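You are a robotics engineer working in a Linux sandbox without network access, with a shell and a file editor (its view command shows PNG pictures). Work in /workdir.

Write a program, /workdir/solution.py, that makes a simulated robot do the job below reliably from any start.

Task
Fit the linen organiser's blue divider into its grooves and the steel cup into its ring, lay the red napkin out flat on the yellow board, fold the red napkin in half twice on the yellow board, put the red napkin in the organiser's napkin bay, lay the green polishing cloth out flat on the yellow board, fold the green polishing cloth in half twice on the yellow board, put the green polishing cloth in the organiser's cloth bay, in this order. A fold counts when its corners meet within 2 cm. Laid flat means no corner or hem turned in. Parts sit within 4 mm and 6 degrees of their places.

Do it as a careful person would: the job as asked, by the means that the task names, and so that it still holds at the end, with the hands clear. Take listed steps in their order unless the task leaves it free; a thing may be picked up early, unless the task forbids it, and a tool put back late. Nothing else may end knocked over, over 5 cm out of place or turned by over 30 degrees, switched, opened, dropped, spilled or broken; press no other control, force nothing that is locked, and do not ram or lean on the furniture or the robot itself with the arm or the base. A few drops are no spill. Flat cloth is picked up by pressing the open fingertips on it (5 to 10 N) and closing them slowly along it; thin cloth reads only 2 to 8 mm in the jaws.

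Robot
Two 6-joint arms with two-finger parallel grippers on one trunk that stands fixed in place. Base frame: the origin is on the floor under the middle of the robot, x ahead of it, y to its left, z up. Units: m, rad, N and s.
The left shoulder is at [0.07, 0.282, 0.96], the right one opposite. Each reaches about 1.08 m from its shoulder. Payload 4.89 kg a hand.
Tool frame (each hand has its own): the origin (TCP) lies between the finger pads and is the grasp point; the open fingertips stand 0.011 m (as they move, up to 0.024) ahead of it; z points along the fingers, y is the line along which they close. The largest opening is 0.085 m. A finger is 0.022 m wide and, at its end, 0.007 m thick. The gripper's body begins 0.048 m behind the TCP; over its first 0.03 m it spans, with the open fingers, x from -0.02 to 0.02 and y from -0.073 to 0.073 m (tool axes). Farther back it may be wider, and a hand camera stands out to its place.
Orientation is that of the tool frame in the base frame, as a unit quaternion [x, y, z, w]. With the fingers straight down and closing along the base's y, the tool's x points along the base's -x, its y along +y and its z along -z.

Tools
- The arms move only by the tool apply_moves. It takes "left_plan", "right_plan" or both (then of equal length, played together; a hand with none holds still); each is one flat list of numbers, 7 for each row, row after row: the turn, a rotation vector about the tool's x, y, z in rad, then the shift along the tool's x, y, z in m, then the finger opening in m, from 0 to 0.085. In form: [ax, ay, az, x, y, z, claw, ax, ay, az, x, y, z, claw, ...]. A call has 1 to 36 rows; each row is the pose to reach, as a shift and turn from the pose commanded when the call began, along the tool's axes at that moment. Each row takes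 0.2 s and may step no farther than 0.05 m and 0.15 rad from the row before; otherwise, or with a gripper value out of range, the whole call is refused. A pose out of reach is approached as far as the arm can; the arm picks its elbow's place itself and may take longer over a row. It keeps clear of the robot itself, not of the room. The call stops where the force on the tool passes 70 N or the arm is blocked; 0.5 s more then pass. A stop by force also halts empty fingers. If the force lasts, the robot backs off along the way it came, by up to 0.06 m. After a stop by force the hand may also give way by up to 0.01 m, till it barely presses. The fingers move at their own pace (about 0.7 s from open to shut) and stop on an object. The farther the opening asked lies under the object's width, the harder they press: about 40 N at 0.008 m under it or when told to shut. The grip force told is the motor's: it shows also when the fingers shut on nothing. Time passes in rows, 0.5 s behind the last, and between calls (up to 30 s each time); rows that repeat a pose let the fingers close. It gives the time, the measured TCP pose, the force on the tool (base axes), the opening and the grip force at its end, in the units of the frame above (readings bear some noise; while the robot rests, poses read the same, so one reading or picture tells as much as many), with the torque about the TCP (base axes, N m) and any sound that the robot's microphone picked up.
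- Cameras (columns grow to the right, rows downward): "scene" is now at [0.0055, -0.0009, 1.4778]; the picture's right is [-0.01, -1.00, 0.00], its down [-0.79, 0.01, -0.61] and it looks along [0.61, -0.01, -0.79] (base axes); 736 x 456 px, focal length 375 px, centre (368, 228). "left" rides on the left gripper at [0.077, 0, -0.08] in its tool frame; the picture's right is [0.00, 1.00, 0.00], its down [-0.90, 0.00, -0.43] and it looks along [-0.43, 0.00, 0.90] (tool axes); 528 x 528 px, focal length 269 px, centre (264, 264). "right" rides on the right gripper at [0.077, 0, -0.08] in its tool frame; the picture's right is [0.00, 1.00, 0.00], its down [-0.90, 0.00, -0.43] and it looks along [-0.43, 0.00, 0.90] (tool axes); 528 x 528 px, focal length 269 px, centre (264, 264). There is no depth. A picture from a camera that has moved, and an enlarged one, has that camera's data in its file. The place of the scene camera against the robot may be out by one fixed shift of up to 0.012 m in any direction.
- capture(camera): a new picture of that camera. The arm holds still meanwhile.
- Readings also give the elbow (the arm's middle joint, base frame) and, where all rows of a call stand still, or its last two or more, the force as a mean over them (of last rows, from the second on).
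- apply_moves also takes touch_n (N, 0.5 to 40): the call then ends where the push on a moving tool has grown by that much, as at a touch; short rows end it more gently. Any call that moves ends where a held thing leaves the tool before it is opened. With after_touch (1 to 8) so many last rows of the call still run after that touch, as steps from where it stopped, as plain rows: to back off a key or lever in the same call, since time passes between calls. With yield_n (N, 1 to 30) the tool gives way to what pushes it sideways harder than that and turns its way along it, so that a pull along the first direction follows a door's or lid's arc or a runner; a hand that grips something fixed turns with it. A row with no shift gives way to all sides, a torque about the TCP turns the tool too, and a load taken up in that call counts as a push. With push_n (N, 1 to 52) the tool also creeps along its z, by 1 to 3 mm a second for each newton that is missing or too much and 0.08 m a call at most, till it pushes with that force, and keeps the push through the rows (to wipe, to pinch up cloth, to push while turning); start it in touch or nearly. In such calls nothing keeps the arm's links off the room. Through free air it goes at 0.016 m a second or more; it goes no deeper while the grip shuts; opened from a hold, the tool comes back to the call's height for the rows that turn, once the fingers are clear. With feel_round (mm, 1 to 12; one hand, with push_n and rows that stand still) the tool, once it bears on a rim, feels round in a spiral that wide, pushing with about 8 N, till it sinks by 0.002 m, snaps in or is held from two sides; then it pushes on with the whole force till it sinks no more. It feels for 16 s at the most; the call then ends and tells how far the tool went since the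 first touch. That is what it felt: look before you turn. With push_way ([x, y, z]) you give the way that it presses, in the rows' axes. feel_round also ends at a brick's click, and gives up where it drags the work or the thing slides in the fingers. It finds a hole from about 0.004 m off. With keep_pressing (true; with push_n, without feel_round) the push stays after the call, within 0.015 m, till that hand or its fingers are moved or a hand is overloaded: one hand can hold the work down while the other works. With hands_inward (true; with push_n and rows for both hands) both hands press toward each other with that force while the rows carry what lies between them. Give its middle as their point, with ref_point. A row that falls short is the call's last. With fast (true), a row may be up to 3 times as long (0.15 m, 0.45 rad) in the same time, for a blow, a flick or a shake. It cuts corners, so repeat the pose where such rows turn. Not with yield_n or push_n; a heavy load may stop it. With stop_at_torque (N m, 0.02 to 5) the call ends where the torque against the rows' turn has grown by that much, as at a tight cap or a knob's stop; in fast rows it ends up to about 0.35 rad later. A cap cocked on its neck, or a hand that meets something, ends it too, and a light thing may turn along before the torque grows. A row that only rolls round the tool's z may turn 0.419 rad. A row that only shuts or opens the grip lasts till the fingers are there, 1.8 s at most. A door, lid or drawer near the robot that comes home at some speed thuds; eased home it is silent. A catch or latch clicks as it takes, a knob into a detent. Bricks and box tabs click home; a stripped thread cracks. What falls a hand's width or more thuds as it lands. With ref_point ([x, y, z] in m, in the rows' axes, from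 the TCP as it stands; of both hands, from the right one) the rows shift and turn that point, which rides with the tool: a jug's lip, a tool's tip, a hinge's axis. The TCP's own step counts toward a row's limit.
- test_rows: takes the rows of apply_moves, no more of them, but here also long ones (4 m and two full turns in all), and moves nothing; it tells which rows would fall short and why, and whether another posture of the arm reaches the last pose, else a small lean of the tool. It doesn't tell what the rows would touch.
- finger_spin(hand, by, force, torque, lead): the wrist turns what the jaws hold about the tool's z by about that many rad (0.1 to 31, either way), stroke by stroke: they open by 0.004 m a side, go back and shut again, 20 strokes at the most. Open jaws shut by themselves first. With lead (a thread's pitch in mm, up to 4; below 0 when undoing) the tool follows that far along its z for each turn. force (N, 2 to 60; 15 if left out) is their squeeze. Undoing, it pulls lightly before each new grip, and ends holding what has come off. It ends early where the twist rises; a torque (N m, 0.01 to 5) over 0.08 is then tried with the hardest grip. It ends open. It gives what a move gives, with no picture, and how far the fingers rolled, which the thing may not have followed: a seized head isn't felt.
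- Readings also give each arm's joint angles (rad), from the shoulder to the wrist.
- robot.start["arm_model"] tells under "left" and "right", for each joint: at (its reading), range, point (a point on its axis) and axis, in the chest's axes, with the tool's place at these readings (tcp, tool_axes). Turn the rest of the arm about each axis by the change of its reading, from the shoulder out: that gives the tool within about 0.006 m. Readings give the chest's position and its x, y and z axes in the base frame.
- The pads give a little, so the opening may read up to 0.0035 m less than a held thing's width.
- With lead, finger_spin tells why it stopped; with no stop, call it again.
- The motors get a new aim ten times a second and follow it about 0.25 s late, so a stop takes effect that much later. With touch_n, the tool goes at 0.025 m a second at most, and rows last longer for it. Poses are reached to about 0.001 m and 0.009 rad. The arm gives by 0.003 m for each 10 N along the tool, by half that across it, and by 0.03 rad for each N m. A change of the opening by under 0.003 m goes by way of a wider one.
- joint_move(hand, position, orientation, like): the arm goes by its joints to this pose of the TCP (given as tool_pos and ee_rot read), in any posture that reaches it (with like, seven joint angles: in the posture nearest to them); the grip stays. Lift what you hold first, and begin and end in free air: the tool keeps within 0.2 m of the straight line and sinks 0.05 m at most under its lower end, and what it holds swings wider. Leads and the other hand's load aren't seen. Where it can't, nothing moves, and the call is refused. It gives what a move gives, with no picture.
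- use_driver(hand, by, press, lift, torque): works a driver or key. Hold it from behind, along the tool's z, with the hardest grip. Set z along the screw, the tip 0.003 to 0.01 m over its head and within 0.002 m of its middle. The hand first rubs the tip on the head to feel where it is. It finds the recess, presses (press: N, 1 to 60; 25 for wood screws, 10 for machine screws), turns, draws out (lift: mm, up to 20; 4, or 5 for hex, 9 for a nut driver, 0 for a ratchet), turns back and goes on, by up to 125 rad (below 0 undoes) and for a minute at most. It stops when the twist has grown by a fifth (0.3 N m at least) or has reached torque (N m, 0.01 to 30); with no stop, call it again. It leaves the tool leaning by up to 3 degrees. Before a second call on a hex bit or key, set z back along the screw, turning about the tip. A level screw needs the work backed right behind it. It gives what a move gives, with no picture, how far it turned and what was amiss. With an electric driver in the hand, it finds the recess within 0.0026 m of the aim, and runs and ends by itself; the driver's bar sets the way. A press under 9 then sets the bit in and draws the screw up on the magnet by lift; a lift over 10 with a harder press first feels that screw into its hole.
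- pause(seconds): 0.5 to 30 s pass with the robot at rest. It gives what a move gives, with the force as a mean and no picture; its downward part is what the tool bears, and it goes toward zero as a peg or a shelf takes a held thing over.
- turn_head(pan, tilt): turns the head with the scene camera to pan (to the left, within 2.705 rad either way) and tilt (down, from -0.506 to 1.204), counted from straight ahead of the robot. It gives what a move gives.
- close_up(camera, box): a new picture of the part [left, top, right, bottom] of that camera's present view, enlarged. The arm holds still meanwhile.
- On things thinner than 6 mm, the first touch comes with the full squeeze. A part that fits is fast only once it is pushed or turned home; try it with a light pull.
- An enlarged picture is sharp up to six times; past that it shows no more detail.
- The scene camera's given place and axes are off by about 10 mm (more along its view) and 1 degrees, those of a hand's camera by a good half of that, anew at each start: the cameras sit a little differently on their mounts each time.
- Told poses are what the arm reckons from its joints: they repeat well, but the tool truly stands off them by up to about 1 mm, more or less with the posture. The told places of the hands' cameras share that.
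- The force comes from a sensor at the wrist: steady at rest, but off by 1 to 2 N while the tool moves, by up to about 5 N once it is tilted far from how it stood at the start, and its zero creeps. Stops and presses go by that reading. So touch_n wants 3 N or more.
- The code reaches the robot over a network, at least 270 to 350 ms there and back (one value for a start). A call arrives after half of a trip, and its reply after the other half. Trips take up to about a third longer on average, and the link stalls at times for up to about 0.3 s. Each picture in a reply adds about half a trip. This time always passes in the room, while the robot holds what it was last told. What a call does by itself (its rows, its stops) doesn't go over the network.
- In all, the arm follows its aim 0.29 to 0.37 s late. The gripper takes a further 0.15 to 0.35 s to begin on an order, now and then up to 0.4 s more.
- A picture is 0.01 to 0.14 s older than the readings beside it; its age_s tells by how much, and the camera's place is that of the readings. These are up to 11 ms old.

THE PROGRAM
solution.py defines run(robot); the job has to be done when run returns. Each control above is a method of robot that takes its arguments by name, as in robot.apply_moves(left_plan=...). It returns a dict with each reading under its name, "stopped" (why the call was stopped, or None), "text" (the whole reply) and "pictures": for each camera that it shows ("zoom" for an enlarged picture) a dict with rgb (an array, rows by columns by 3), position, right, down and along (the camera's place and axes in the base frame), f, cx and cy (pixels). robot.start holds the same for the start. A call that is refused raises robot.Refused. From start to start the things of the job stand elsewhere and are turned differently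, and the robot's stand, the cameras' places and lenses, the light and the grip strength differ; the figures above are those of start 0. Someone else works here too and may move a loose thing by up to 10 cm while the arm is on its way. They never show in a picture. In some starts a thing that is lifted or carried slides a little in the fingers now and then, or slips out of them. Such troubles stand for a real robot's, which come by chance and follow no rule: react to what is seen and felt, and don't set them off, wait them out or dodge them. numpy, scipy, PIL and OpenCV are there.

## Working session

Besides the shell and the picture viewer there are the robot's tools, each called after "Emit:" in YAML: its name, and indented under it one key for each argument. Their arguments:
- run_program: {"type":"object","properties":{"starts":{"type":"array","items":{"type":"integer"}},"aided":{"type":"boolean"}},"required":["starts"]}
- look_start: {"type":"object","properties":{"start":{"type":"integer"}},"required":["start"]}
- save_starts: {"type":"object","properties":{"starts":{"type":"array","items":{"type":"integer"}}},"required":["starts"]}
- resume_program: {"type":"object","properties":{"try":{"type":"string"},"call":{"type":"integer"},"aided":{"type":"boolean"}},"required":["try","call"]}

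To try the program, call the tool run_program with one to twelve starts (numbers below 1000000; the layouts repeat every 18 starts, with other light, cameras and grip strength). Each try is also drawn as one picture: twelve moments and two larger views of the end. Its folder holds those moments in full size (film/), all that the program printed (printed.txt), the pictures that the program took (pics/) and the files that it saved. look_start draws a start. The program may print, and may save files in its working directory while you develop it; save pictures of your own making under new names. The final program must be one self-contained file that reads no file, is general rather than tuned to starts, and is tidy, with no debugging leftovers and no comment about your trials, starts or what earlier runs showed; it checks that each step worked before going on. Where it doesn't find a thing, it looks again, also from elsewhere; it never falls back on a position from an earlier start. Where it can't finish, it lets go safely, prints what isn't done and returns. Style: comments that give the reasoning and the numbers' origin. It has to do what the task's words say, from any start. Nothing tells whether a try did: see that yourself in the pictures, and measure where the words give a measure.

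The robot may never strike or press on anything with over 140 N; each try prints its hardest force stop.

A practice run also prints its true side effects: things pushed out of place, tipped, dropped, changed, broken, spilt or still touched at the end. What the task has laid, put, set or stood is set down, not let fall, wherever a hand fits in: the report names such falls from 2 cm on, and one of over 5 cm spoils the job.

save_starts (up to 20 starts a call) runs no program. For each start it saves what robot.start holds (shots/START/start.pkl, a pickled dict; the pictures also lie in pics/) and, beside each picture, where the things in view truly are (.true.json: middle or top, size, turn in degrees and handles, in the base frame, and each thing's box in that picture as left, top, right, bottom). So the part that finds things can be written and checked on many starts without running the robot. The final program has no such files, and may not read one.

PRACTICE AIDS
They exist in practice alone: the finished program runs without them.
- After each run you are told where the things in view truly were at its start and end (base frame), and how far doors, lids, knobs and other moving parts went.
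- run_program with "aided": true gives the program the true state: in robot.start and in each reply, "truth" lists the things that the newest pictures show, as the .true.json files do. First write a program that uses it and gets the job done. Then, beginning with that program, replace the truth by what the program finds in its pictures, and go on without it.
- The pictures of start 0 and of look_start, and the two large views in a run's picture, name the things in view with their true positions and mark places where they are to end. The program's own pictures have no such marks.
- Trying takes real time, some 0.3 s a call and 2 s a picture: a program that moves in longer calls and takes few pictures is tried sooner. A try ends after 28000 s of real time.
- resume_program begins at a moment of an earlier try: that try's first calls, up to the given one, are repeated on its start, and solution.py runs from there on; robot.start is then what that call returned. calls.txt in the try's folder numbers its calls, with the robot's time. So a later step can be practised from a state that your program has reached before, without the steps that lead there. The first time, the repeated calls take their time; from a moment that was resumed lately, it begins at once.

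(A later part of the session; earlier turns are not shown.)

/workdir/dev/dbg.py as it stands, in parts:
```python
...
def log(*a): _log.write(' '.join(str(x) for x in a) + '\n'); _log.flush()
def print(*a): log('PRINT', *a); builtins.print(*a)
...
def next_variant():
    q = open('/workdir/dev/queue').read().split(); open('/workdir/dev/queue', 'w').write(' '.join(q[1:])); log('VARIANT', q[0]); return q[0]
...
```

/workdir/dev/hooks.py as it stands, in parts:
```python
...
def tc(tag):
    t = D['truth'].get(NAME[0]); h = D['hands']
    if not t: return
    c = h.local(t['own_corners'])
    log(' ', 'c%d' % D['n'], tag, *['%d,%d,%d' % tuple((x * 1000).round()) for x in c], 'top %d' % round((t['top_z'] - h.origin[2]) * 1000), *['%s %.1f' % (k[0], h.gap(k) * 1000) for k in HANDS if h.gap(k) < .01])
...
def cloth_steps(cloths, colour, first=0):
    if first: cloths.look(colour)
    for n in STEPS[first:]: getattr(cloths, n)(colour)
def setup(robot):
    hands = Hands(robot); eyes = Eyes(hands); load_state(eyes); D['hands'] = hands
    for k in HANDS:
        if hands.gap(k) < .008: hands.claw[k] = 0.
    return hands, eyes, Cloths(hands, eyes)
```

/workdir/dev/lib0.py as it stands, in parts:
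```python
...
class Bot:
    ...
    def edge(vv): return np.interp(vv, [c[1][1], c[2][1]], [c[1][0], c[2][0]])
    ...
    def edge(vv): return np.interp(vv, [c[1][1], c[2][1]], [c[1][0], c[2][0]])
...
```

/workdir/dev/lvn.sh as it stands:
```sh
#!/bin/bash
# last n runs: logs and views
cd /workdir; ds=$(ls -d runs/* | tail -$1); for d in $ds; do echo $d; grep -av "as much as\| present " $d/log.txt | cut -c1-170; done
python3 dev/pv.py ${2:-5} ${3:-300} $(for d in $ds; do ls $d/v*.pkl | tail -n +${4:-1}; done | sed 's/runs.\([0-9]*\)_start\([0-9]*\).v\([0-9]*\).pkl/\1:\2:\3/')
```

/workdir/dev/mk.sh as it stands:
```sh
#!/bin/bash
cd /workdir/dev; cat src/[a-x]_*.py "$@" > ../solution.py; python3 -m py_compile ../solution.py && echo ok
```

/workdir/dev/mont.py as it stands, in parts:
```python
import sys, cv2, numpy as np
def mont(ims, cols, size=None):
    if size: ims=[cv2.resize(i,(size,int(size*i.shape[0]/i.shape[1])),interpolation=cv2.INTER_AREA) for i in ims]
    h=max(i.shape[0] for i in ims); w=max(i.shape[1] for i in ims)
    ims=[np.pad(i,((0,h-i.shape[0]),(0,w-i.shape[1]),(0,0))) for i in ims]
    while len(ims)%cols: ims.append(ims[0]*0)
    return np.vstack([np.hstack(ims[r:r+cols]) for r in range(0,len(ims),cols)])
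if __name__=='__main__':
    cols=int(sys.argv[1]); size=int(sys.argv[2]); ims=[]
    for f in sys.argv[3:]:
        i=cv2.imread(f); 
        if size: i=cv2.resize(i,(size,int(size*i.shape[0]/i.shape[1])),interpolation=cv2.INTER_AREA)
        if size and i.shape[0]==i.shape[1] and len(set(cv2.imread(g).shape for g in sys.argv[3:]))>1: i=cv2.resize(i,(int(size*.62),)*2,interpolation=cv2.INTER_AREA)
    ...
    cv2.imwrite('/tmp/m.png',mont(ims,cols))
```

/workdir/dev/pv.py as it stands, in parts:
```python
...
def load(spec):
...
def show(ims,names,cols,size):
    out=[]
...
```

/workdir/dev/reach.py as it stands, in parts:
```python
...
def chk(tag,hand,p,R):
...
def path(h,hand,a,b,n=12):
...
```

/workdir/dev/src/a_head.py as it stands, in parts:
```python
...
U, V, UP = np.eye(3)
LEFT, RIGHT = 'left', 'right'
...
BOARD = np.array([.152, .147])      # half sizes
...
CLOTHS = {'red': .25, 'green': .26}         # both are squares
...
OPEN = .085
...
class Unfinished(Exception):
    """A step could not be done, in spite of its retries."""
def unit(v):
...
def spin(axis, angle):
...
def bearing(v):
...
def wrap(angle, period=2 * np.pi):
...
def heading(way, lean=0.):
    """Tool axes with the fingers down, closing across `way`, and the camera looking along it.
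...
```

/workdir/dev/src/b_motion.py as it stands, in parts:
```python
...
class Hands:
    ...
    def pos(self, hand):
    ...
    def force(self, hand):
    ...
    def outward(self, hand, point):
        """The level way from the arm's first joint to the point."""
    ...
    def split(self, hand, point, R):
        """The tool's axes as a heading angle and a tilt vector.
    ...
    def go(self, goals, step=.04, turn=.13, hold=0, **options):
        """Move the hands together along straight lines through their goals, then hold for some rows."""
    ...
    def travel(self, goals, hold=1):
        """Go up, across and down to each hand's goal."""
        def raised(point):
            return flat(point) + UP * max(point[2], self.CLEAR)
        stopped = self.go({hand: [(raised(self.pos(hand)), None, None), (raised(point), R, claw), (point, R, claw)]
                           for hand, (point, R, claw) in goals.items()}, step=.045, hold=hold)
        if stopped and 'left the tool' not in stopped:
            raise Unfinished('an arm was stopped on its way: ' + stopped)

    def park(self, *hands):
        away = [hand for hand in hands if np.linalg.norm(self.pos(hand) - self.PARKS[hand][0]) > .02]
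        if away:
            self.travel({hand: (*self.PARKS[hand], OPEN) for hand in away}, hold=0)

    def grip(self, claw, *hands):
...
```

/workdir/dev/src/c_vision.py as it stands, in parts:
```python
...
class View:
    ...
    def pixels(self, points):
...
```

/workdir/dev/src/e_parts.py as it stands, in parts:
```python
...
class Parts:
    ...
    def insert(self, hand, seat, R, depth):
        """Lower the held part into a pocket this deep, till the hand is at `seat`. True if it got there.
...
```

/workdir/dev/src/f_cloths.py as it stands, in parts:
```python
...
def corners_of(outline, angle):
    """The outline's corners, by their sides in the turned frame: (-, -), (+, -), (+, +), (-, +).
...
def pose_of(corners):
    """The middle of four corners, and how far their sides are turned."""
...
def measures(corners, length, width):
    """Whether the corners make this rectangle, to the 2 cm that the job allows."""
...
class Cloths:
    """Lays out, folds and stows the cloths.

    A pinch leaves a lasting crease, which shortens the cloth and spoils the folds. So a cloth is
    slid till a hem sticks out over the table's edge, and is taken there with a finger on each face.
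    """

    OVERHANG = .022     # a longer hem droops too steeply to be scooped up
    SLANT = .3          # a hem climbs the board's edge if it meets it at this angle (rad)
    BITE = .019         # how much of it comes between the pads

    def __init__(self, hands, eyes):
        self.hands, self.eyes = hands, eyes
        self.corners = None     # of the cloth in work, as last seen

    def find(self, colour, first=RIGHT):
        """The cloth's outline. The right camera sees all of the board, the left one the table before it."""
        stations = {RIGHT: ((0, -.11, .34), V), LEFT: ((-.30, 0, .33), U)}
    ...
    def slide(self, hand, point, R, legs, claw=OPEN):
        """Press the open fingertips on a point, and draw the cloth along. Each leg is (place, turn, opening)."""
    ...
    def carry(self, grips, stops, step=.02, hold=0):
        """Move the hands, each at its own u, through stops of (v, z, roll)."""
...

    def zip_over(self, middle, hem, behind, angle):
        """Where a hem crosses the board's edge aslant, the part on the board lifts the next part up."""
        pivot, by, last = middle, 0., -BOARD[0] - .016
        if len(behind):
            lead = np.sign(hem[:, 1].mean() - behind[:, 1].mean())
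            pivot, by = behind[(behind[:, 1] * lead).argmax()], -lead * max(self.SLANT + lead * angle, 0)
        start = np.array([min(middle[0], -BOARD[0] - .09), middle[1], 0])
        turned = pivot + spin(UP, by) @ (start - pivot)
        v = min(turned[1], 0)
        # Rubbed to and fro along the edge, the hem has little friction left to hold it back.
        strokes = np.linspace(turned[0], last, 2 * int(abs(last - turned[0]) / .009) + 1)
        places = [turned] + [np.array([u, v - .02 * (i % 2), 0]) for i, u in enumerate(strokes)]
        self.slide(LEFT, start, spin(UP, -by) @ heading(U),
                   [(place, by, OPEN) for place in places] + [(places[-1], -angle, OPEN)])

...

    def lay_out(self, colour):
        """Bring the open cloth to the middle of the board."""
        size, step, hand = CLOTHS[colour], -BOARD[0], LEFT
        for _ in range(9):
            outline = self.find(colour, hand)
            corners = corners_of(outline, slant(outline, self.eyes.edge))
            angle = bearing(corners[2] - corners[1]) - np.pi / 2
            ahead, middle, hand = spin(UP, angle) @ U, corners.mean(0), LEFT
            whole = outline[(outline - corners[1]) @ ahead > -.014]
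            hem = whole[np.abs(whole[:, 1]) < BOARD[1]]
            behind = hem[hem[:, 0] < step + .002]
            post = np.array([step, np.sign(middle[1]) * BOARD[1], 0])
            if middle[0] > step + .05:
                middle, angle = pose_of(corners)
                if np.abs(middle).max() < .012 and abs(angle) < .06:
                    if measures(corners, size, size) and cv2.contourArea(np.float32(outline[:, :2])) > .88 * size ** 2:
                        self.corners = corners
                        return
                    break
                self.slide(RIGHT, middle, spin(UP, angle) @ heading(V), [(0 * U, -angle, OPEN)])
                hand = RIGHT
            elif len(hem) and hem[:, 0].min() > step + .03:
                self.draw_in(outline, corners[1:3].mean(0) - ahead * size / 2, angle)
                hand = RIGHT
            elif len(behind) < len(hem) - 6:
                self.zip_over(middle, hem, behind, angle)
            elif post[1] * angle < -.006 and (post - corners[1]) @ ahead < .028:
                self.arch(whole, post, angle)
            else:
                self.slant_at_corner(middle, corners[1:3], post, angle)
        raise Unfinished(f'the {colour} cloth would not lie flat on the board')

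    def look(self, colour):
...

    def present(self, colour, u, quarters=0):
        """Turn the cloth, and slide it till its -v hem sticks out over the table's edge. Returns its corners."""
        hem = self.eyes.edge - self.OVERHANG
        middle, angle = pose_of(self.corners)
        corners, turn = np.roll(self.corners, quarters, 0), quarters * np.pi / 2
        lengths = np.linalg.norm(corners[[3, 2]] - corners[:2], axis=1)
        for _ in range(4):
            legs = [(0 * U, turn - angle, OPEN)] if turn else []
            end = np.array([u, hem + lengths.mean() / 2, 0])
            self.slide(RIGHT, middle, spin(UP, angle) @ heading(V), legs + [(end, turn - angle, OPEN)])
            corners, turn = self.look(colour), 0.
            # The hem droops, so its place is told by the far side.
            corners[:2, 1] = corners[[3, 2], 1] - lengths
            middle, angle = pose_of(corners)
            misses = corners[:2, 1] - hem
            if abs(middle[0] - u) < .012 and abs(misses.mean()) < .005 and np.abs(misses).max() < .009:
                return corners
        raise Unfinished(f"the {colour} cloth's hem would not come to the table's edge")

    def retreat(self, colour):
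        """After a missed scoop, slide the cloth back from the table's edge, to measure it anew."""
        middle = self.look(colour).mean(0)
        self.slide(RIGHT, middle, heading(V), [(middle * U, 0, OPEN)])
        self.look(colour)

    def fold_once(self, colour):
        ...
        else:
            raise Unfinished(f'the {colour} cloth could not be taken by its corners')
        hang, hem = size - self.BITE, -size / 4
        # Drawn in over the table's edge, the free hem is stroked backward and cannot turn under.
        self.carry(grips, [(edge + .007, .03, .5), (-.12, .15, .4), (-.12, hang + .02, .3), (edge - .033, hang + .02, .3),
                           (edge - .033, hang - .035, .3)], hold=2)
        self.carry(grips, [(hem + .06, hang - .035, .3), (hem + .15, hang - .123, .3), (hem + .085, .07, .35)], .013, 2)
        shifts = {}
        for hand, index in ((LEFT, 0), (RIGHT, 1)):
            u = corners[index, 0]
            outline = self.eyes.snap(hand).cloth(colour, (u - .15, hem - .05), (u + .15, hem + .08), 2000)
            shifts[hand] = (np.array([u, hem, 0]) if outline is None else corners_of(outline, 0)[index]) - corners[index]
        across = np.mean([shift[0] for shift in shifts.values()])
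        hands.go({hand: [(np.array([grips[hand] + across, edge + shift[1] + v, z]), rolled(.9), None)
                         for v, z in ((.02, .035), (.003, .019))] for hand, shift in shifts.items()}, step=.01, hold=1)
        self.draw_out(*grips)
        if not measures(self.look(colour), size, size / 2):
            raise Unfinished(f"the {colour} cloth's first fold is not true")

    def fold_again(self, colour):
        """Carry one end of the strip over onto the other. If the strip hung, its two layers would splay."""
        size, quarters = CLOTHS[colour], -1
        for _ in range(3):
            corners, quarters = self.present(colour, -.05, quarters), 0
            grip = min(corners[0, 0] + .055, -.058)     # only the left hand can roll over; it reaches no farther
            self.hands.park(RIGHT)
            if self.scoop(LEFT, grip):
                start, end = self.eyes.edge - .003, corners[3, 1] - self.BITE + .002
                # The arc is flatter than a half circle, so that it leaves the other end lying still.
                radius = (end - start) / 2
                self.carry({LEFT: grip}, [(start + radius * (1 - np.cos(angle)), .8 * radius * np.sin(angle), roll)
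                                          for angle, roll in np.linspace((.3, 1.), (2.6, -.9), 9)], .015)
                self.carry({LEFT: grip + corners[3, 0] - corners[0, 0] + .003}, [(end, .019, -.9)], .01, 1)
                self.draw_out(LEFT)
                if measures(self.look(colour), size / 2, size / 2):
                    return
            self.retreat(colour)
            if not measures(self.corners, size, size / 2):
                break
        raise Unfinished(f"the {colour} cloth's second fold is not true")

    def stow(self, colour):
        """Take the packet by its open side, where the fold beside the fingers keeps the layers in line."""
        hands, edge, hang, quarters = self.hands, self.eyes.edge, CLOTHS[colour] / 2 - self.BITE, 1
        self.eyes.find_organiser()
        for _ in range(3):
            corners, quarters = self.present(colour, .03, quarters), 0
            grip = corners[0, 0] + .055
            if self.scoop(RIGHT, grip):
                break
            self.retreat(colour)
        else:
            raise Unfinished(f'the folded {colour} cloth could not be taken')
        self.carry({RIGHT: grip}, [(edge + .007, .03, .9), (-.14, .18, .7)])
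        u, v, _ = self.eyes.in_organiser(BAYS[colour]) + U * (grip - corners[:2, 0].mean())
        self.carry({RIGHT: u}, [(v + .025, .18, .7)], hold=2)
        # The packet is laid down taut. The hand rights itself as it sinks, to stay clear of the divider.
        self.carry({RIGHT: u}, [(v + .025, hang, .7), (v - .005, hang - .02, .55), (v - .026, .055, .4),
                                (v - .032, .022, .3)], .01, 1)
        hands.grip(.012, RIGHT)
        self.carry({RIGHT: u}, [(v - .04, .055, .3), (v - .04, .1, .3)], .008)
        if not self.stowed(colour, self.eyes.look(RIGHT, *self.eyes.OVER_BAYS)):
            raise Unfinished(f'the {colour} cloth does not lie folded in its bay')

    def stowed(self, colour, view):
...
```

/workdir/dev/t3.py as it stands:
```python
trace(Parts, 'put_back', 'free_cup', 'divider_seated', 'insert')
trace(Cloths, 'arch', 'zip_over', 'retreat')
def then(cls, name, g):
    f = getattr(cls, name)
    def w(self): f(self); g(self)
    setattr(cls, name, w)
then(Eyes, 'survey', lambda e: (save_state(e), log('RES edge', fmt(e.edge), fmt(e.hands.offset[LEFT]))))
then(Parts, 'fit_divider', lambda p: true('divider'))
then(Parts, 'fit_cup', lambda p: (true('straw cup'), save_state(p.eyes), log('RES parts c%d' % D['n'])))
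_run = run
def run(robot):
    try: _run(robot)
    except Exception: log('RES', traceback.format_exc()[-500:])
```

```bash
cd /workdir; cp -r dev/src dev/src_ctx8
python3 - <<'E'
import re
p='/workdir/dev/src/f_cloths.py'; s=open(p).read()
def rep(a,b):
    global s
    assert s.count(a)==1,(s.count(a),a); s=s.replace(a,b)
rep("""    SLANT = .3          # a hem climbs the board's edge if it meets it at this angle (rad)
""","""    SPOT = np.array([.015, -.01, 0])    # where an open cloth lies: all on the board, and far from the other one
""")
a=s.index("    def zip_over("); b=s.index("    def lay_out(")
s=s[:a]+'''    def zip_over(self, outline, middle, hem, behind, angle):
        """Where a hem crosses the board's edge aslant, the part on the board lifts the next part up.

        The more aslant, the gentler that ramp; but a cloth by the table's edge would hang too far off it.
        """
        pivot, by, claw = middle, 0., .075
        if len(behind):
            lead = np.sign(hem[:, 1].mean() - behind[:, 1].mean())
            pivot = behind[(behind[:, 1] * lead).argmax()]
            by = -lead * max((.33 if middle[1] < 0 else .5) + lead * angle, 0)
        u = min(middle[0], -BOARD[0] - .09)
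        side = outline[np.abs(outline[:, 0] - u) < .015, 1].max()
        start = np.array([u, min(middle[1] + .02, side - .055), 0])
        turned = pivot + spin(UP, by) @ (start - pivot)
        # Pushed under the other cloth, the +v side would buckle. So it stays back as the cloth turns.
        v = min(turned[1], start[1] + .125 * min(by, 0))
        last = -BOARD[0] - .016
        aslant = last - claw / 2 * abs(np.sin(angle + by))
        # Rubbed to and fro along the edge, the hem has little friction left to hold it back.
        strokes = np.linspace(turned[0], aslant, 2 * int(abs(aslant - turned[0]) / .009) + 1)
        legs = [(np.array([u, v - .02 * (i % 2), 0]), by, claw) for i, u in enumerate(strokes)]
        self.slide(LEFT, start, spin(UP, angle) @ heading(U), legs + [(np.array([last, min(v, .01), 0]), -angle, claw)], claw)

    def draw_in(self, outline, middle, angle):
        """Press on the part of the cloth that is over the board's edge, and draw the rest after it."""
        across = np.clip(outline[np.abs(outline[:, 0] + BOARD[0] - .025) < .001, 1], -BOARD[1], BOARD[1])
        point = np.array([-BOARD[0] + .015, (across.min() + across.max()) / 2, 0])
        end = (point - middle) @ spin(UP, angle) + self.SPOT + V * min(middle[1] - self.SPOT[1], 0)
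        self.slide(RIGHT, point, heading(U), [(point + U * .03, 0, OPEN), (end, -angle, OPEN)])

    def make_room(self):
        """Draw the green cloth back if it reaches into the red one's place, as it may after freeing the cup."""
        outline, corner = self.find('green', LEFT), self.SPOT + (V - U) * (CLOTHS['red'] / 2 + .008)
        over = outline[outline[:, 1] < corner[1], 0].max(initial=-1) - corner[0]
        if over > 0:
            middle = outline.mean(0)
            self.slide(LEFT, middle, heading(U), [(middle - U * (over + .005), 0, OPEN)])

'''+s[b:]
rep("""        size, step, hand = CLOTHS[colour], -BOARD[0], LEFT
""","""        size, step, hand = CLOTHS[colour], -BOARD[0], LEFT
        if colour == 'red':
            self.make_room()
""")
rep("if np.abs(middle).max() < .012 and abs(angle) < .06:","if np.abs(middle - self.SPOT).max() < .01 and abs(angle) < .06:")
rep("[(0 * U, -angle, OPEN)])\n                hand = RIGHT","[(self.SPOT, -angle, OPEN)])\n                hand = RIGHT")
rep("self.zip_over(middle, hem, behind, angle)","self.zip_over(outline, middle, hem, behind, angle)")
a=s.index("    def present("); b=s.index("    def retreat(")
s=s[:a]+'''    def present(self, colour, u, quarters=0):
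        """Turn the cloth, and slide it till its -v hem sticks out over the table's edge. Returns its corners."""
        hem, corners, turn = self.eyes.edge - self.OVERHANG, np.roll(self.corners, quarters, 0), quarters * np.pi / 2
        lengths = np.linalg.norm(corners[[3, 2]] - corners[:2], axis=1)
        for _ in range(4):
            middle, angle = corners.mean(0), wrap(bearing(corners[1] - corners[0]) + turn) - turn
            end = np.array([u, hem, 0]) + (middle - corners[:2].mean(0)) @ spin(UP, angle)
            legs = [(0 * U, -angle, OPEN)] if turn else []
            self.slide(RIGHT, middle, spin(UP, angle + turn) @ heading(V), legs + [(end, -angle, OPEN)])
            corners, turn = self.look(colour), 0.
            if lengths.mean() > .2:     # four layers stand out straight; fewer droop, so go by the far side
                corners[:2, 1] = corners[[3, 2], 1] - lengths
            misses = corners[:2, 1] - hem
            if abs(corners[:2, 0].mean() - u) < .012 and abs(misses.mean()) < .005 and np.abs(misses).max() < .009:
                return corners
        raise Unfinished(f"the {colour} cloth's hem would not come to the table's edge")

'''+s[b:]
rep("""        for hand, index in ((LEFT, 0), (RIGHT, 1)):
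            u = corners[index, 0]
""","""        for hand, index, settling in ((LEFT, 0, .006), (RIGHT, 1, 0)):      # let go, the left corner falls back a little
            u = corners[index, 0]
""")
rep("""            shifts[hand] = (np.array([u, hem, 0]) if outline is None else corners_of(outline, 0)[index]) - corners[index]
""","""            free = np.array([u, hem, 0]) if outline is None else corners_of(outline, 0)[index]
            shifts[hand] = free - corners[index] + V * settling
""")
a=s.index("        # The packet is laid down taut."); b=s.index("        if not self.stowed(")
s=s[:a]+'''        # The packet is laid down taut. The jaws stay flat and high: a sharp bend in them would last.
        roll, low, near = self.STOW
        self.carry({RIGHT: u}, [(v + .025, hang + .03, .7), (v + .037, hang + .005, .7), (v + .01, hang - .02, .7),
                                (v + near, low, roll)], .01, 1)
        hands.grip(.012, RIGHT)
        self.carry({RIGHT: u}, [(v + near - .03 * np.sin(roll), low + .03 * np.cos(roll), roll), (v - .05, .12, roll)], .008)
'''+s[b:]
rep("    BITE = .019 ","    STOW = .6, .04, -.022\n    BITE = .019 ")
open(p,'w').write(s)
p='/workdir/dev/src/b_motion.py'; s=open(p).read()
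a=s.index("        stopped = self.go({hand: [(raised(self.pos(hand))"); b=s.index("    def park(")
s=s[:a]+'''        for inward in (0, .03):     # a stretched arm can rise only if it also draws in
            starts = {hand: self.pos(hand) - unit(self.outward(hand, self.pos(hand))) * inward for hand in goals}
            stopped = self.go({hand: [(raised(starts[hand]), None, None), (raised(point), R, claw), (point, R, claw)]
                               for hand, (point, R, claw) in goals.items()}, step=.045, hold=hold)
            if stopped and stopped != 'out of reach' and 'left the tool' not in stopped:
                raise Unfinished('an arm was stopped on its way: ' + stopped)
            if all(np.linalg.norm(self.pos(hand) - goal[0]) < .03 for hand, goal in goals.items()):
                return

'''+s[b:]
open(p,'w').write(s)
E
cat > dev/x12.py <<'E'
def run(robot):
    hands, eyes, cl = setup(robot)
    try:
        colour, first, *a = next_variant().split(',')
        if a: Cloths.STOW = tuple(map(float, a))
        cloth_steps(cl, colour, int(first))
    except Exception: log(traceback.format_exc()[-400:])
E
cat > /tmp/a.py <<'E'
import sys; sys.path.insert(0,'/workdir/dev')
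from reach import *
for p in [(-.137,-.1,0),(-.137,.08,0),(-.137,.08,.1),(.12,-.09,0),(.12,.03,0),(.12,.03,.1)]:
    for a in (-.3,0,.3): chk(a,RIGHT,p,spin(UP,a)@heading(U))
E
python3 /tmp/a.py | grep -v "bad \[\]"; dev/mk.sh dbg.py hooks.py x12.py; echo "green,3 green,3 red,3 red,3" > dev/queue
```

```text
ok
```

```bash
cd /workdir; python3 - <<'E'
p='/workdir/dev/src/f_cloths.py'; s=open(p).read()
def rep(a,b):
    global s
    assert s.count(a)==1,(s.count(a),a); s=s.replace(a,b)
rep("""        for _ in range(4):
            middle, angle = corners.mean(0), wrap(bearing(corners[1] - corners[0]) + turn) - turn
""","""        # A packet stands out straight, and its thick fold is no guide. A longer cloth droops, so its far side is.
        packet = lengths.mean() < .2
        for _ in range(4):
            middle, angle = corners.mean(0), bearing(corners[1] - corners[0]) if packet else pose_of(corners)[1]
""")
rep("""            if lengths.mean() > .2:     # four layers stand out straight; fewer droop, so go by the far side
""","""            if not packet:
""")
open(p,'w').write(s)
E
cat >> dev/hooks.py <<'E'
_carry = Cloths.carry
def carry(self, *a, **k):
    r = _carry(self, *a, **k)
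    if r: log('RES carry stopped', r)
    if VERB: tc('carry'); log('      F', *[np.round(self.hands.force(h), 1) for h in a[0]])
    return r
Cloths.carry = carry; VERB = []
E
sed -i 's/^    try:$/    VERB.append(1)\n    try:/' dev/x12.py; dev/mk.sh dbg.py hooks.py x12.py
```

```text
ok
```

Emit:
resume_program:
  try: "062_start164"
  call: 274
  aided: true

```text
start 164: the program ran to its end; ended at 829 s after 38 calls; force stops 0; side effects: none; picture: runs/063_start164/film.png
truly, at the start (base frame, m): divider middle [0.832, 0.082, 0.773], turned -40.0 degrees; straw cup middle [0.745, 0.177, 0.775], turned 142.0 degrees; red napkin middle [0.439, 0.084, 0.739], its own corners [[0.259, 0.099, 0.727], [0.435, -0.075, 0.702], [0.61, 0.069, 0.748], [0.449, 0.258, 0.741]], 100% lying open; yellow board top [0.686, -0.045, 0.744], turned -45.0 degrees; organiser's napkin bay top [0.834, -0.264, 0.745], turned -45.0 degrees; green polishing cloth middle [0.578, 0.249, 0.739], its own corners [[0.409, 0.26, 0.698], [0.542, 0.069, 0.741], [0.756, 0.22, 0.741], [0.603, 0.429, 0.732]], 100% lying open; organiser's cloth bay top [0.957, -0.141, 0.745], turned -45.0 degrees; divider rest middle [0.832, 0.082, 0.75], turned -40.0 degrees
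truly, at the end (base frame, m): divider middle [0.897, -0.203, 0.772], turned -45.0 degrees; straw cup middle [0.916, -0.018, 0.78], turned 132.0 degrees; red napkin middle [0.83, -0.273, 0.75], its own corners [[0.754, -0.254, 0.746], [0.755, -0.251, 0.748], [0.76, -0.259, 0.751], [0.744, -0.279, 0.746]], 29% lying open; yellow board top [0.686, -0.045, 0.744], turned -45.0 degrees; organiser's napkin bay top [0.835, -0.265, 0.745], turned -45.0 degrees; green polishing cloth middle [0.961, -0.132, 0.755], its own corners [[0.877, -0.139, 0.746], [0.883, -0.115, 0.755], [0.881, -0.128, 0.761], [0.888, -0.121, 0.75]], 27% lying open; organiser's cloth bay top [0.958, -0.141, 0.745], turned -45.0 degrees; linen organiser middle [0.875, -0.182, 0.757], turned -45.0 degrees; divider rest middle [0.832, 0.082, 0.75], turned -40.0 degrees; chamber seal middle [1.029, 0.074, 0.761], turned 135.0 degrees; valve spring middle [0.969, 0.134, 0.763], turned 135.0 degrees; drying board middle [1.029, 0.131, 0.756], turned 45.0 degrees; chamber seal middle [1.085, 0.131, 0.761], turned 135.0 degrees; plunger middle [1.025, 0.191, 0.777], turned 135.0 degrees
```

Emit:
resume_program:
  try: "062_start167"
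  call: 294
  aided: true

```text
start 167: the program ran to its end; ended at 891 s after 38 calls; force stops 0; side effects: none; picture: runs/064_start167/film.png
truly, at the start (base frame, m): divider middle [0.833, -0.058, 0.773], turned -44.0 degrees; straw cup middle [0.792, 0.057, 0.775], turned -61.0 degrees; red napkin middle [0.436, -0.057, 0.739], its own corners [[0.256, -0.037, 0.73], [0.433, -0.208, 0.694], [0.607, -0.079, 0.748], [0.452, 0.116, 0.741]], 100% lying open; yellow board top [0.686, -0.187, 0.744], turned -45.0 degrees; organiser's napkin bay top [0.834, -0.406, 0.745], turned -45.0 degrees; green polishing cloth middle [0.574, 0.106, 0.74], its own corners [[0.385, 0.086, 0.733], [0.585, -0.077, 0.747], [0.754, 0.123, 0.741], [0.567, 0.275, 0.708]], 100% lying open; organiser's cloth bay top [0.957, -0.283, 0.745], turned -45.0 degrees; linen organiser middle [0.875, -0.324, 0.757], turned -45.0 degrees
truly, at the end (base frame, m): divider middle [0.896, -0.344, 0.772], turned -45.0 degrees; straw cup middle [0.917, -0.16, 0.78], turned -77.0 degrees; red napkin middle [0.829, -0.407, 0.752], its own corners [[0.751, -0.4, 0.763], [0.749, -0.401, 0.765], [0.749, -0.406, 0.77], [0.759, -0.405, 0.762]], 27% lying open; yellow board top [0.686, -0.187, 0.744], turned -45.0 degrees; organiser's napkin bay top [0.834, -0.406, 0.745], turned -45.0 degrees; green polishing cloth middle [0.955, -0.284, 0.75], its own corners [[0.862, -0.293, 0.748], [0.871, -0.267, 0.749], [0.876, -0.274, 0.752], [0.869, -0.287, 0.746]], 28% lying open; organiser's cloth bay top [0.958, -0.283, 0.745], turned -45.0 degrees; linen organiser middle [0.875, -0.324, 0.757], turned -45.0 degrees; divider rest middle [0.833, -0.059, 0.75], turned -45.0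 degrees; chamber seal middle [1.029, -0.067, 0.761], turned 135.0 degrees; valve spring middle [0.969, -0.007, 0.763], turned 135.0 degrees; drying board middle [1.029, -0.011, 0.756], turned 45.0 degrees; chamber seal middle [1.085, -0.011, 0.761], turned 135.0 degrees; plunger middle [1.025, 0.049, 0.777], turned 135.0 degrees
```

```bash
cd /workdir; dev/lvn.sh 2 6 300 | grep -v seen
```

```text
runs/063_start164
VARIANT green,3
  c13 slide -28,-200,-6 -40,-180,-1 -33,-188,0 -34,-191,-6 top 37
  c19 slide -29,-192,-3 -38,-171,0 -33,-180,1 -34,-182,-4 top 36
  c25 slide -27,-188,-3 -38,-168,0 -30,-176,2 -33,-180,-3 top 36
  c31 scoop -27,-192,-2 -37,-175,1 -30,-183,2 -30,-183,-3 top 34 r 3.6
  c32 carry -27,-147,188 -35,-136,179 -28,-139,189 -31,-140,176 top 189 r 2.7
      F [ 1.5 -0.2 -1.3]
  c33 carry 201,139,190 194,151,182 201,148,191 197,148,178 top 191 r 2.7
      F [ 2.  -0.6 -1.5]
  c34 carry 201,91,49 193,101,33 200,97,43 200,97,28 top 53 r 2.7
      F [ 1.7  0.6 -0.3]
  c36 carry 201,69,2 189,90,11 196,79,17 196,89,6 top 37
      F [ 1.3  0.3 -1.5]
RES gre bay c38 26 6,-13 -7,8 1,-2 1,7 top 37
runs/064_start167
VARIANT green,3
  c13 slide -29,-199,-6 -38,-187,-2 -33,-187,0 -31,-189,-5 top 21
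  c19 slide -30,-191,-3 -39,-177,-1 -33,-178,1 -32,-180,-3 top 20
  c25 slide -31,-189,-3 -39,-176,-1 -34,-176,2 -32,-179,-3 top 21
  c31 scoop -31,-194,2 -39,-183,3 -34,-185,5 -31,-186,-2 top 22 r 4.3
  c32 carry -31,-152,183 -39,-146,173 -33,-141,181 -29,-153,171 top 187 r 4.1
      F [-0.8 -1.8  1.9]
  c33 carry 201,134,189 192,141,178 197,146,186 202,134,176 top 193 r 4.1
      F [-1.5 -2.3  1.8]
  c34 carry 203,88,50 194,103,47 199,104,48 204,90,41 top 53 r 4.1
      F [-1.2 -1.6  2.1]
  c36 carry 199,49,4 187,74,5 196,73,8 200,59,2 top 24
      F [-1.3 -1.9  1.6]
RES gre bay c38 28 4,-14 -8,10 0,9 4,-5 top 24
```

```bash
cd /workdir; ls runs/062_start179/film | tail -4; python3 - <<'E'
import sys; sys.path.insert(0,'/workdir/dev')
from pv import *
S='62:179:173 62:171:193 62:163:185 62:177:195 62:164:274 62:167:294 62:173:179 62:171:286'.split()
ims=[]
for s in S:
    v=load(s); p=v.pixels(np.array([-.06,0,0.])).astype(int); ims.append(v.rgb[max(p[1]-85,0):p[1]+85,p[0]-85:p[0]+85])
show(ims,S,4,425)
E
```

```text
08_285s.png
09_342s.png
10_435s.png
11_525s.png
```

View /tmp/m.png

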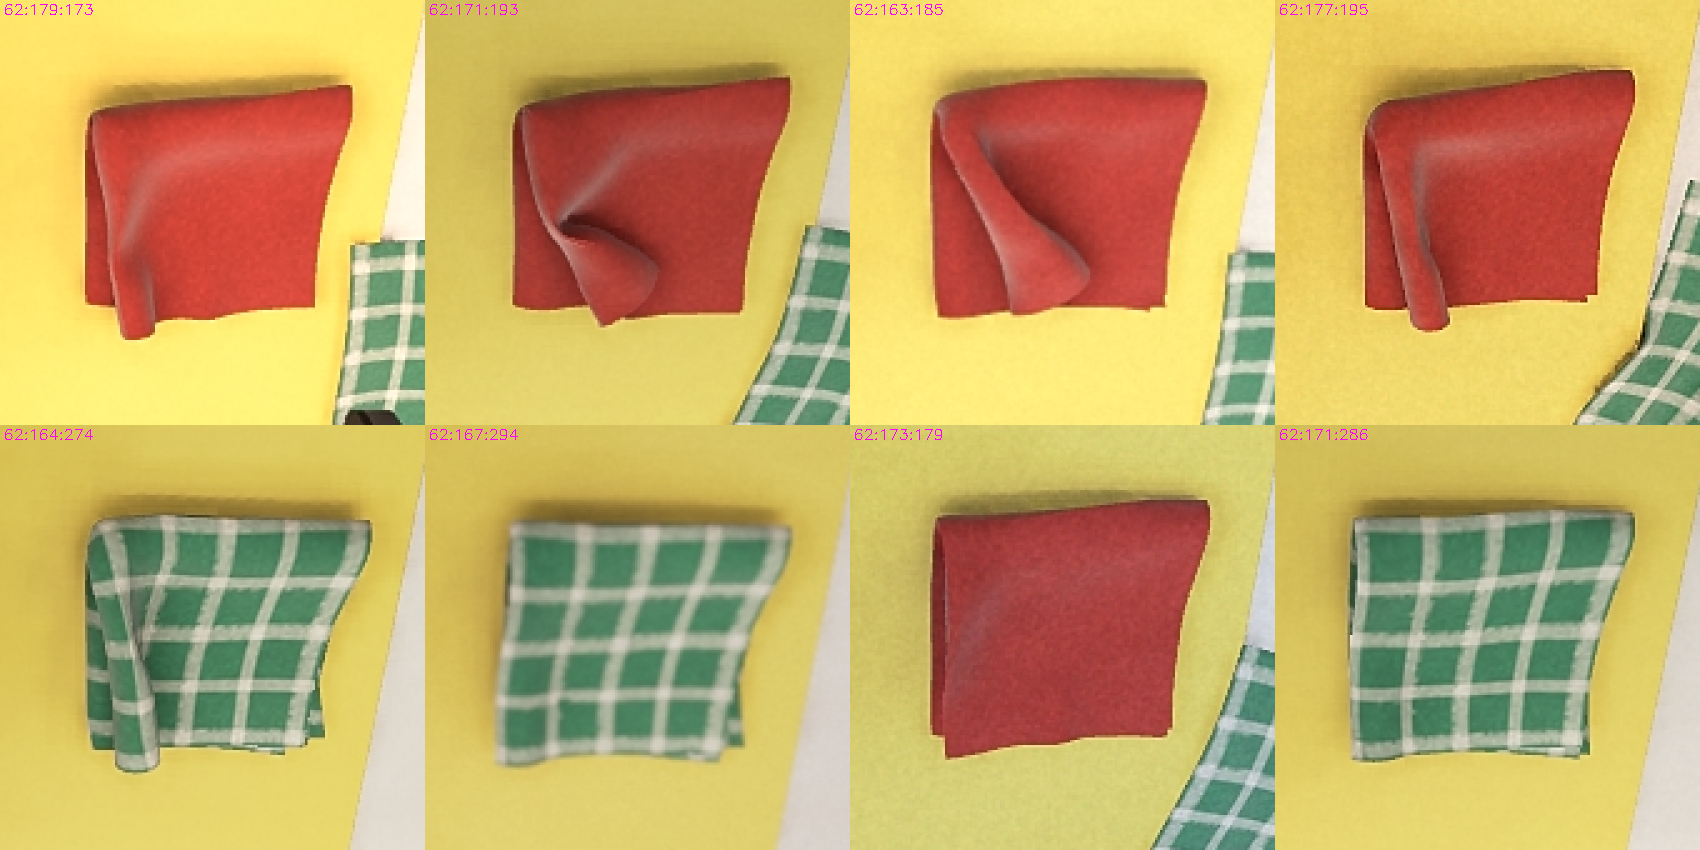

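```bash
cd /workdir
python3 - <<'E'
p='/workdir/dev/src/f_cloths.py'; s=open(p).read()
def rep(a,b):
    global s
    assert s.count(a)==1,(s.count(a),a); s=s.replace(a,b)
rep("    STOW = .6, .04, -.022\n","    P = dict(roll=.55, low=.042, near=-.036, grip=.063, crease=1, arc=.8, inset=.055, wall=.042)\n")
rep("roll, low, near = self.STOW","roll, low, near = self.P['roll'], self.P['low'], self.P['near']")
rep("(v + .037, hang + .005, .7)","(v + self.P['wall'], hang + .005, .7)")
rep("self.present(colour, -.05, quarters), 0","self.present(colour, -.062, quarters), 0")
rep("grip = min(corners[0, 0] + .055, -.058) ","grip = min(corners[0, 0] + self.P['grip'], -.058) ")
rep(".8 * radius","self.P['arc'] * radius")
rep("grip = corners[0, 0] + .055","grip = corners[0, 0] + self.P['inset']")
rep("""                if measures(self.look(colour), size / 2, size / 2):
                    return
""","""                if measures(self.look(colour), size / 2, size / 2):
                    if self.P['crease']:
                        for claw in (OPEN, .03):
                            self.slide(RIGHT, self.corners[:2].mean(0) + V * .014, heading(V), [], claw)
                        self.look(colour)
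                    return
""")
rep("""        packet = lengths.mean() < .2
""","""        packet = lengths.mean() < .2
        hem -= .007 * packet        # what shows of it is the layer that sticks out farthest
""")
open(p,'w').write(s)
E
cat > dev/x12.py <<'E'
def run(robot):
    hands, eyes, cl = setup(robot)
    VERB.append(1)
    try:
        colour, first, *a = next_variant().split(',')
        Cloths.P.update({k: float(v) for k, v in (x.split('=') for x in a)})
        cloth_steps(cl, colour, int(first))
    except Exception: log(traceback.format_exc()[-400:])
E
sed -i "s/; log('      F'.*$//" dev/hooks.py; dev/mk.sh dbg.py hooks.py x12.py; echo "red,2 red,2,crease=0,grip=.069" > dev/queue
```

```text
ok
```

Emit:
resume_program:
  try: "062_start171"
  call: 174
  aided: true

```text
start 171: the program ran to its end; ended at 610 s after 61 calls; force stops 0; side effects: none; picture: runs/065_start171/film.png
truly, at the start (base frame, m): divider middle [0.881, 0.128, 0.773], turned -49.0 degrees; straw cup middle [0.762, 0.244, 0.775], turned 134.0 degrees; red napkin middle [0.473, 0.136, 0.74], its own corners [[0.292, 0.144, 0.733], [0.462, -0.035, 0.721], [0.646, 0.126, 0.746], [0.481, 0.31, 0.736]], 100% lying open; yellow board top [0.721, -0.01, 0.744], turned -45.0 degrees; organiser's napkin bay top [0.87, -0.229, 0.745], turned -45.0 degrees; green polishing cloth middle [0.612, 0.293, 0.739], its own corners [[0.424, 0.276, 0.73], [0.62, 0.11, 0.745], [0.792, 0.307, 0.741], [0.611, 0.458, 0.703]], 99% lying open; organiser's cloth bay top [0.993, -0.106, 0.745], turned -45.0 degrees; linen organiser middle [0.91, -0.147, 0.757], turned -45.0 degrees; divider rest middle [0.881, 0.128, 0.75], turned -49.0 degrees
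truly, at the end (base frame, m): divider middle [0.933, -0.168, 0.772], turned -45.0 degrees; straw cup middle [0.951, 0.017, 0.78], turned 137.0 degrees; red napkin middle [0.852, -0.242, 0.749], its own corners [[0.768, -0.245, 0.753], [0.768, -0.244, 0.754], [0.772, -0.25, 0.758], [0.774, -0.251, 0.747]], 28% lying open; yellow board top [0.721, -0.01, 0.744], turned -45.0 degrees; organiser's napkin bay top [0.87, -0.229, 0.745], turned -45.0 degrees; green polishing cloth middle [0.649, 0.273, 0.741], its own corners [[0.46, 0.3, 0.74], [0.621, 0.095, 0.747], [0.826, 0.241, 0.741], [0.674, 0.452, 0.74]], 100% lying open; organiser's cloth bay top [0.993, -0.106, 0.745], turned -45.0 degrees; linen organiser middle [0.91, -0.147, 0.757], turned -45.0 degrees; divider rest middle [0.881, 0.128, 0.75], turned -49.0 degrees; chamber seal middle [1.064, 0.11, 0.761], turned 135.0 degrees; valve spring middle [1.004, 0.17, 0.763], turned 135.0 degrees; drying board middle [1.064, 0.166, 0.756], turned 45.0 degrees; chamber seal middle [1.121, 0.166, 0.761], turned 135.0 degrees
```

Emit:
resume_program:
  try: "062_start171"
  call: 174
  aided: true

```text
start 171: the program ran to its end; ended at 579 s after 45 calls; force stops 0; side effects: none; picture: runs/066_start171/film.png
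truly, at the start (base frame, m): divider middle [0.881, 0.128, 0.773], turned -49.0 degrees; straw cup middle [0.762, 0.244, 0.775], turned 134.0 degrees; red napkin middle [0.473, 0.136, 0.74], its own corners [[0.292, 0.144, 0.733], [0.462, -0.035, 0.721], [0.646, 0.126, 0.746], [0.481, 0.31, 0.736]], 100% lying open; yellow board top [0.721, -0.01, 0.744], turned -45.0 degrees; organiser's napkin bay top [0.87, -0.229, 0.745], turned -45.0 degrees; green polishing cloth middle [0.612, 0.293, 0.739], its own corners [[0.424, 0.276, 0.73], [0.62, 0.11, 0.745], [0.792, 0.307, 0.741], [0.611, 0.458, 0.703]], 99% lying open; organiser's cloth bay top [0.993, -0.106, 0.745], turned -45.0 degrees; linen organiser middle [0.91, -0.147, 0.757], turned -45.0 degrees; divider rest middle [0.881, 0.128, 0.75], turned -49.0 degrees
truly, at the end (base frame, m): divider middle [0.933, -0.168, 0.772], turned -45.0 degrees; straw cup middle [0.951, 0.017, 0.78], turned 137.0 degrees; red napkin middle [0.857, -0.24, 0.749], its own corners [[0.771, -0.24, 0.747], [0.772, -0.24, 0.748], [0.777, -0.249, 0.75], [0.778, -0.243, 0.746]], 27% lying open; yellow board top [0.721, -0.01, 0.744], turned -45.0 degrees; organiser's napkin bay top [0.87, -0.229, 0.745], turned -45.0 degrees; green polishing cloth middle [0.649, 0.273, 0.741], its own corners [[0.46, 0.3, 0.74], [0.621, 0.095, 0.747], [0.826, 0.241, 0.741], [0.674, 0.452, 0.74]], 100% lying open; organiser's cloth bay top [0.993, -0.106, 0.745], turned -45.0 degrees; linen organiser middle [0.91, -0.147, 0.757], turned -45.0 degrees; divider rest middle [0.881, 0.128, 0.75], turned -49.0 degrees; chamber seal middle [1.064, 0.11, 0.761], turned 135.0 degrees; drying board middle [1.064, 0.166, 0.756], turned 45.0 degrees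; chamber seal middle [1.121, 0.166, 0.761], turned 135.0 degrees
```

```bash
cd /workdir; cat > dev/crop.py <<'E'
# usage: crop.py nruns : logs and cloth-centred crops of every view of the last runs
import sys,os; sys.path.insert(0,'/workdir/dev')
from pv import *
ims=[];N=[]
for d in sorted(glob.glob('/workdir/runs/*'))[-int(sys.argv[1]):]:
    L=[l.rstrip()[:150] for l in open(d+'/log.txt',errors='ignore') if 'seen' not in l]; print(d[14:]); print('\n'.join(l for l in L if len(sys.argv)<3 or not l.startswith('  c')))
    name='red napkin' if 'red' in L[0] else 'green polishing cloth'
    row=[]
    for f in sorted(glob.glob(d+'/v*.pkl')):
        v=load(f'{d[14:17]}:{d[23:]}:{f[-7:-4]}'); t=v.T[name]; c=v.loc(t['centre'])
        if t['lies_open']>.42 or (abs(v.place[2]-.34)>.01 and c[0]<.15): continue
        r=int(.1*v.f/np.linalg.norm(c-v.place)); p=v.pixels(c).astype(int); row.append((cv2.getRectSubPix(v.rgb,(2*r,2*r),(float(p[0]),float(p[1]))),v.spec))
    row=(row[:3]+row[-1:] if len(row)>4 else row+row[-1:]*4)[:4]; ims+=[a for a,b in row]; N+=[b for a,b in row]
show(ims,N,8 if len(ims)>4 else 4,220)
E
python3 dev/crop.py 2
```

```text
065_start171
VARIANT red,2
  c7 slide -131,53,2 -123,-193,-7 -124,-193,-13 -128,52,1 top 15
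  c14 scoop -132,51,1 -122,-196,-1 -122,-199,-2 -128,49,1 top 15 l 2.9
  c15 carry -132,53,1 -113,51,26 -123,41,48 -128,49,1 top 54 l 1.9
  c16 carry -133,54,1 -128,56,10 -131,49,34 -128,49,1 top 34 l 1.9
  c18 draw_out -133,54,2 -132,54,2 -133,51,4 -128,49,1 top 26
  c25 slide -129,49,2 -129,49,3 -131,45,4 -123,43,1 top 22
  c29 slide -126,43,2 -127,44,3 -128,39,4 -122,37,1 top 23
RES red f2 c31 8 0,2 -1,3 -2,-1 4,-4 top 23
  c42 slide -34,-198,-10 -34,-198,-8 -30,-199,-7 -27,-193,-10 top 22
  c48 slide -32,-204,-19 -33,-203,-17 -29,-204,-16 -26,-199,-17 top 24
  c54 scoop -31,-207,8 -32,-206,9 -30,-202,18 -24,-201,6 top 23 r 3.6
  c55 carry -28,-169,186 -30,-165,189 -29,-154,200 -22,-164,185 top 200 r 3.1
  c56 carry 201,-56,189 198,-52,192 198,-40,204 207,-50,188 top 204 r 3.1
  c57 carry 199,-112,58 198,-110,59 198,-98,67 207,-110,54 top 67 r 3.1
  c59 carry 198,-134,9 198,-133,10 205,-134,14 207,-134,3 top 26
RES red bay c61 12 -4,0 -4,1 3,-1 5,0 top 26
066_start171
VARIANT red,2,crease=0,grip=.069
  c7 slide -131,53,2 -123,-193,-7 -124,-193,-13 -128,51,1 top 15
  c14 scoop -131,52,1 -122,-196,-1 -121,-199,-2 -128,49,1 top 15 l 2.9
  c15 carry -132,53,1 -112,51,26 -123,40,49 -128,49,1 top 55 l 1.9
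  c16 carry -132,53,1 -128,55,9 -131,48,33 -128,49,1 top 33 l 1.9
  c18 draw_out -132,53,2 -131,53,3 -134,49,4 -128,49,1 top 26
RES red f2 c21 6 -1,2 0,2 -2,-2 3,-2 top 26
  c32 slide -34,-199,-11 -34,-200,-10 -29,-202,-9 -29,-195,-10 top 21
  c38 scoop -34,-203,1 -34,-201,4 -31,-200,13 -27,-198,0 top 22 r 4.1
  c39 carry -33,-159,185 -34,-155,190 -30,-150,196 -27,-156,183 top 198 r 3.1
  c40 carry 198,-47,188 198,-42,193 201,-37,200 205,-44,186 top 202 r 3.1
  c41 carry 198,-107,53 197,-105,55 200,-97,62 204,-104,50 top 65 r 3.1
  c43 carry 197,-128,3 198,-127,4 207,-130,6 204,-125,2 top 23
RES red bay c45 11 -5,0 -4,0 6,-2 2,2 top 23
```

View /tmp/m.png

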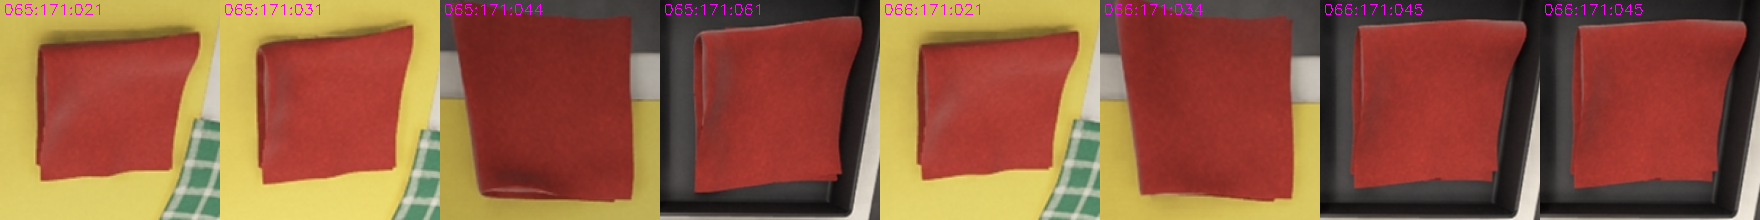

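```bash
cd /workdir
python3 - <<'E'
p='/workdir/dev/src/f_cloths.py'; s=open(p).read()
def rep(a,b):
    global s
    assert s.count(a)==1,(s.count(a),a); s=s.replace(a,b)
rep("""                    if self.P['crease']:
                        for claw in (OPEN, .03):
                            self.slide(RIGHT, self.corners[:2].mean(0) + V * .014, heading(V), [], claw)
                        self.look(colour)
""","")
rep("near=-.036, grip=.063, crease=1,","near=-.029, grip=.065,")
a=s.index("    def present("); b=s.index("    def retreat(")
s=s[:a]+'''    def present(self, colour, u, quarters=0):
        """Turn the cloth, and slide it till its -v hem sticks out over the table's edge. Returns its corners."""
        hem, corners, turn = self.eyes.edge - self.OVERHANG, np.roll(self.corners, quarters, 0), quarters * np.pi / 2
        lengths = np.linalg.norm(corners[[3, 2]] - corners[:2], axis=1)
        packet = lengths.mean() < .2
        for _ in range(5):
            if packet:      # it stands out straight, but its thick fold ends 13 mm beyond the hems
                corners[1] += unit(corners[2] - corners[1]) * .013
                middle, angle = corners.mean(0), bearing(corners[1] - corners[0])
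            else:           # its hem droops, so that is told by the far side
                corners[:2] = corners[[3, 2]] + [unit(side) * n for side, n in zip(corners[:2] - corners[[3, 2]], lengths)]
                middle, angle = pose_of(corners)
            misses = corners[:2, 1] - hem
            if abs(corners[:2, 0].mean() - u) < .012 and abs(misses.mean()) < .005 and np.abs(misses).max() < .009:
                return corners
            end = np.array([u, hem, 0]) + (middle - corners[:2].mean(0)) @ spin(UP, angle)
            legs = [(0 * U, -angle, OPEN)] if turn else []
            self.slide(RIGHT, middle, spin(UP, angle + turn) @ heading(V), legs + [(end, -angle, OPEN)])
            corners, turn = self.look(colour), 0.
        raise Unfinished(f"the {colour} cloth's hem would not come to the table's edge")

'''+s[b:]
open(p,'w').write(s)
E
dev/mk.sh dbg.py hooks.py t3.py
```

```text
ok
```

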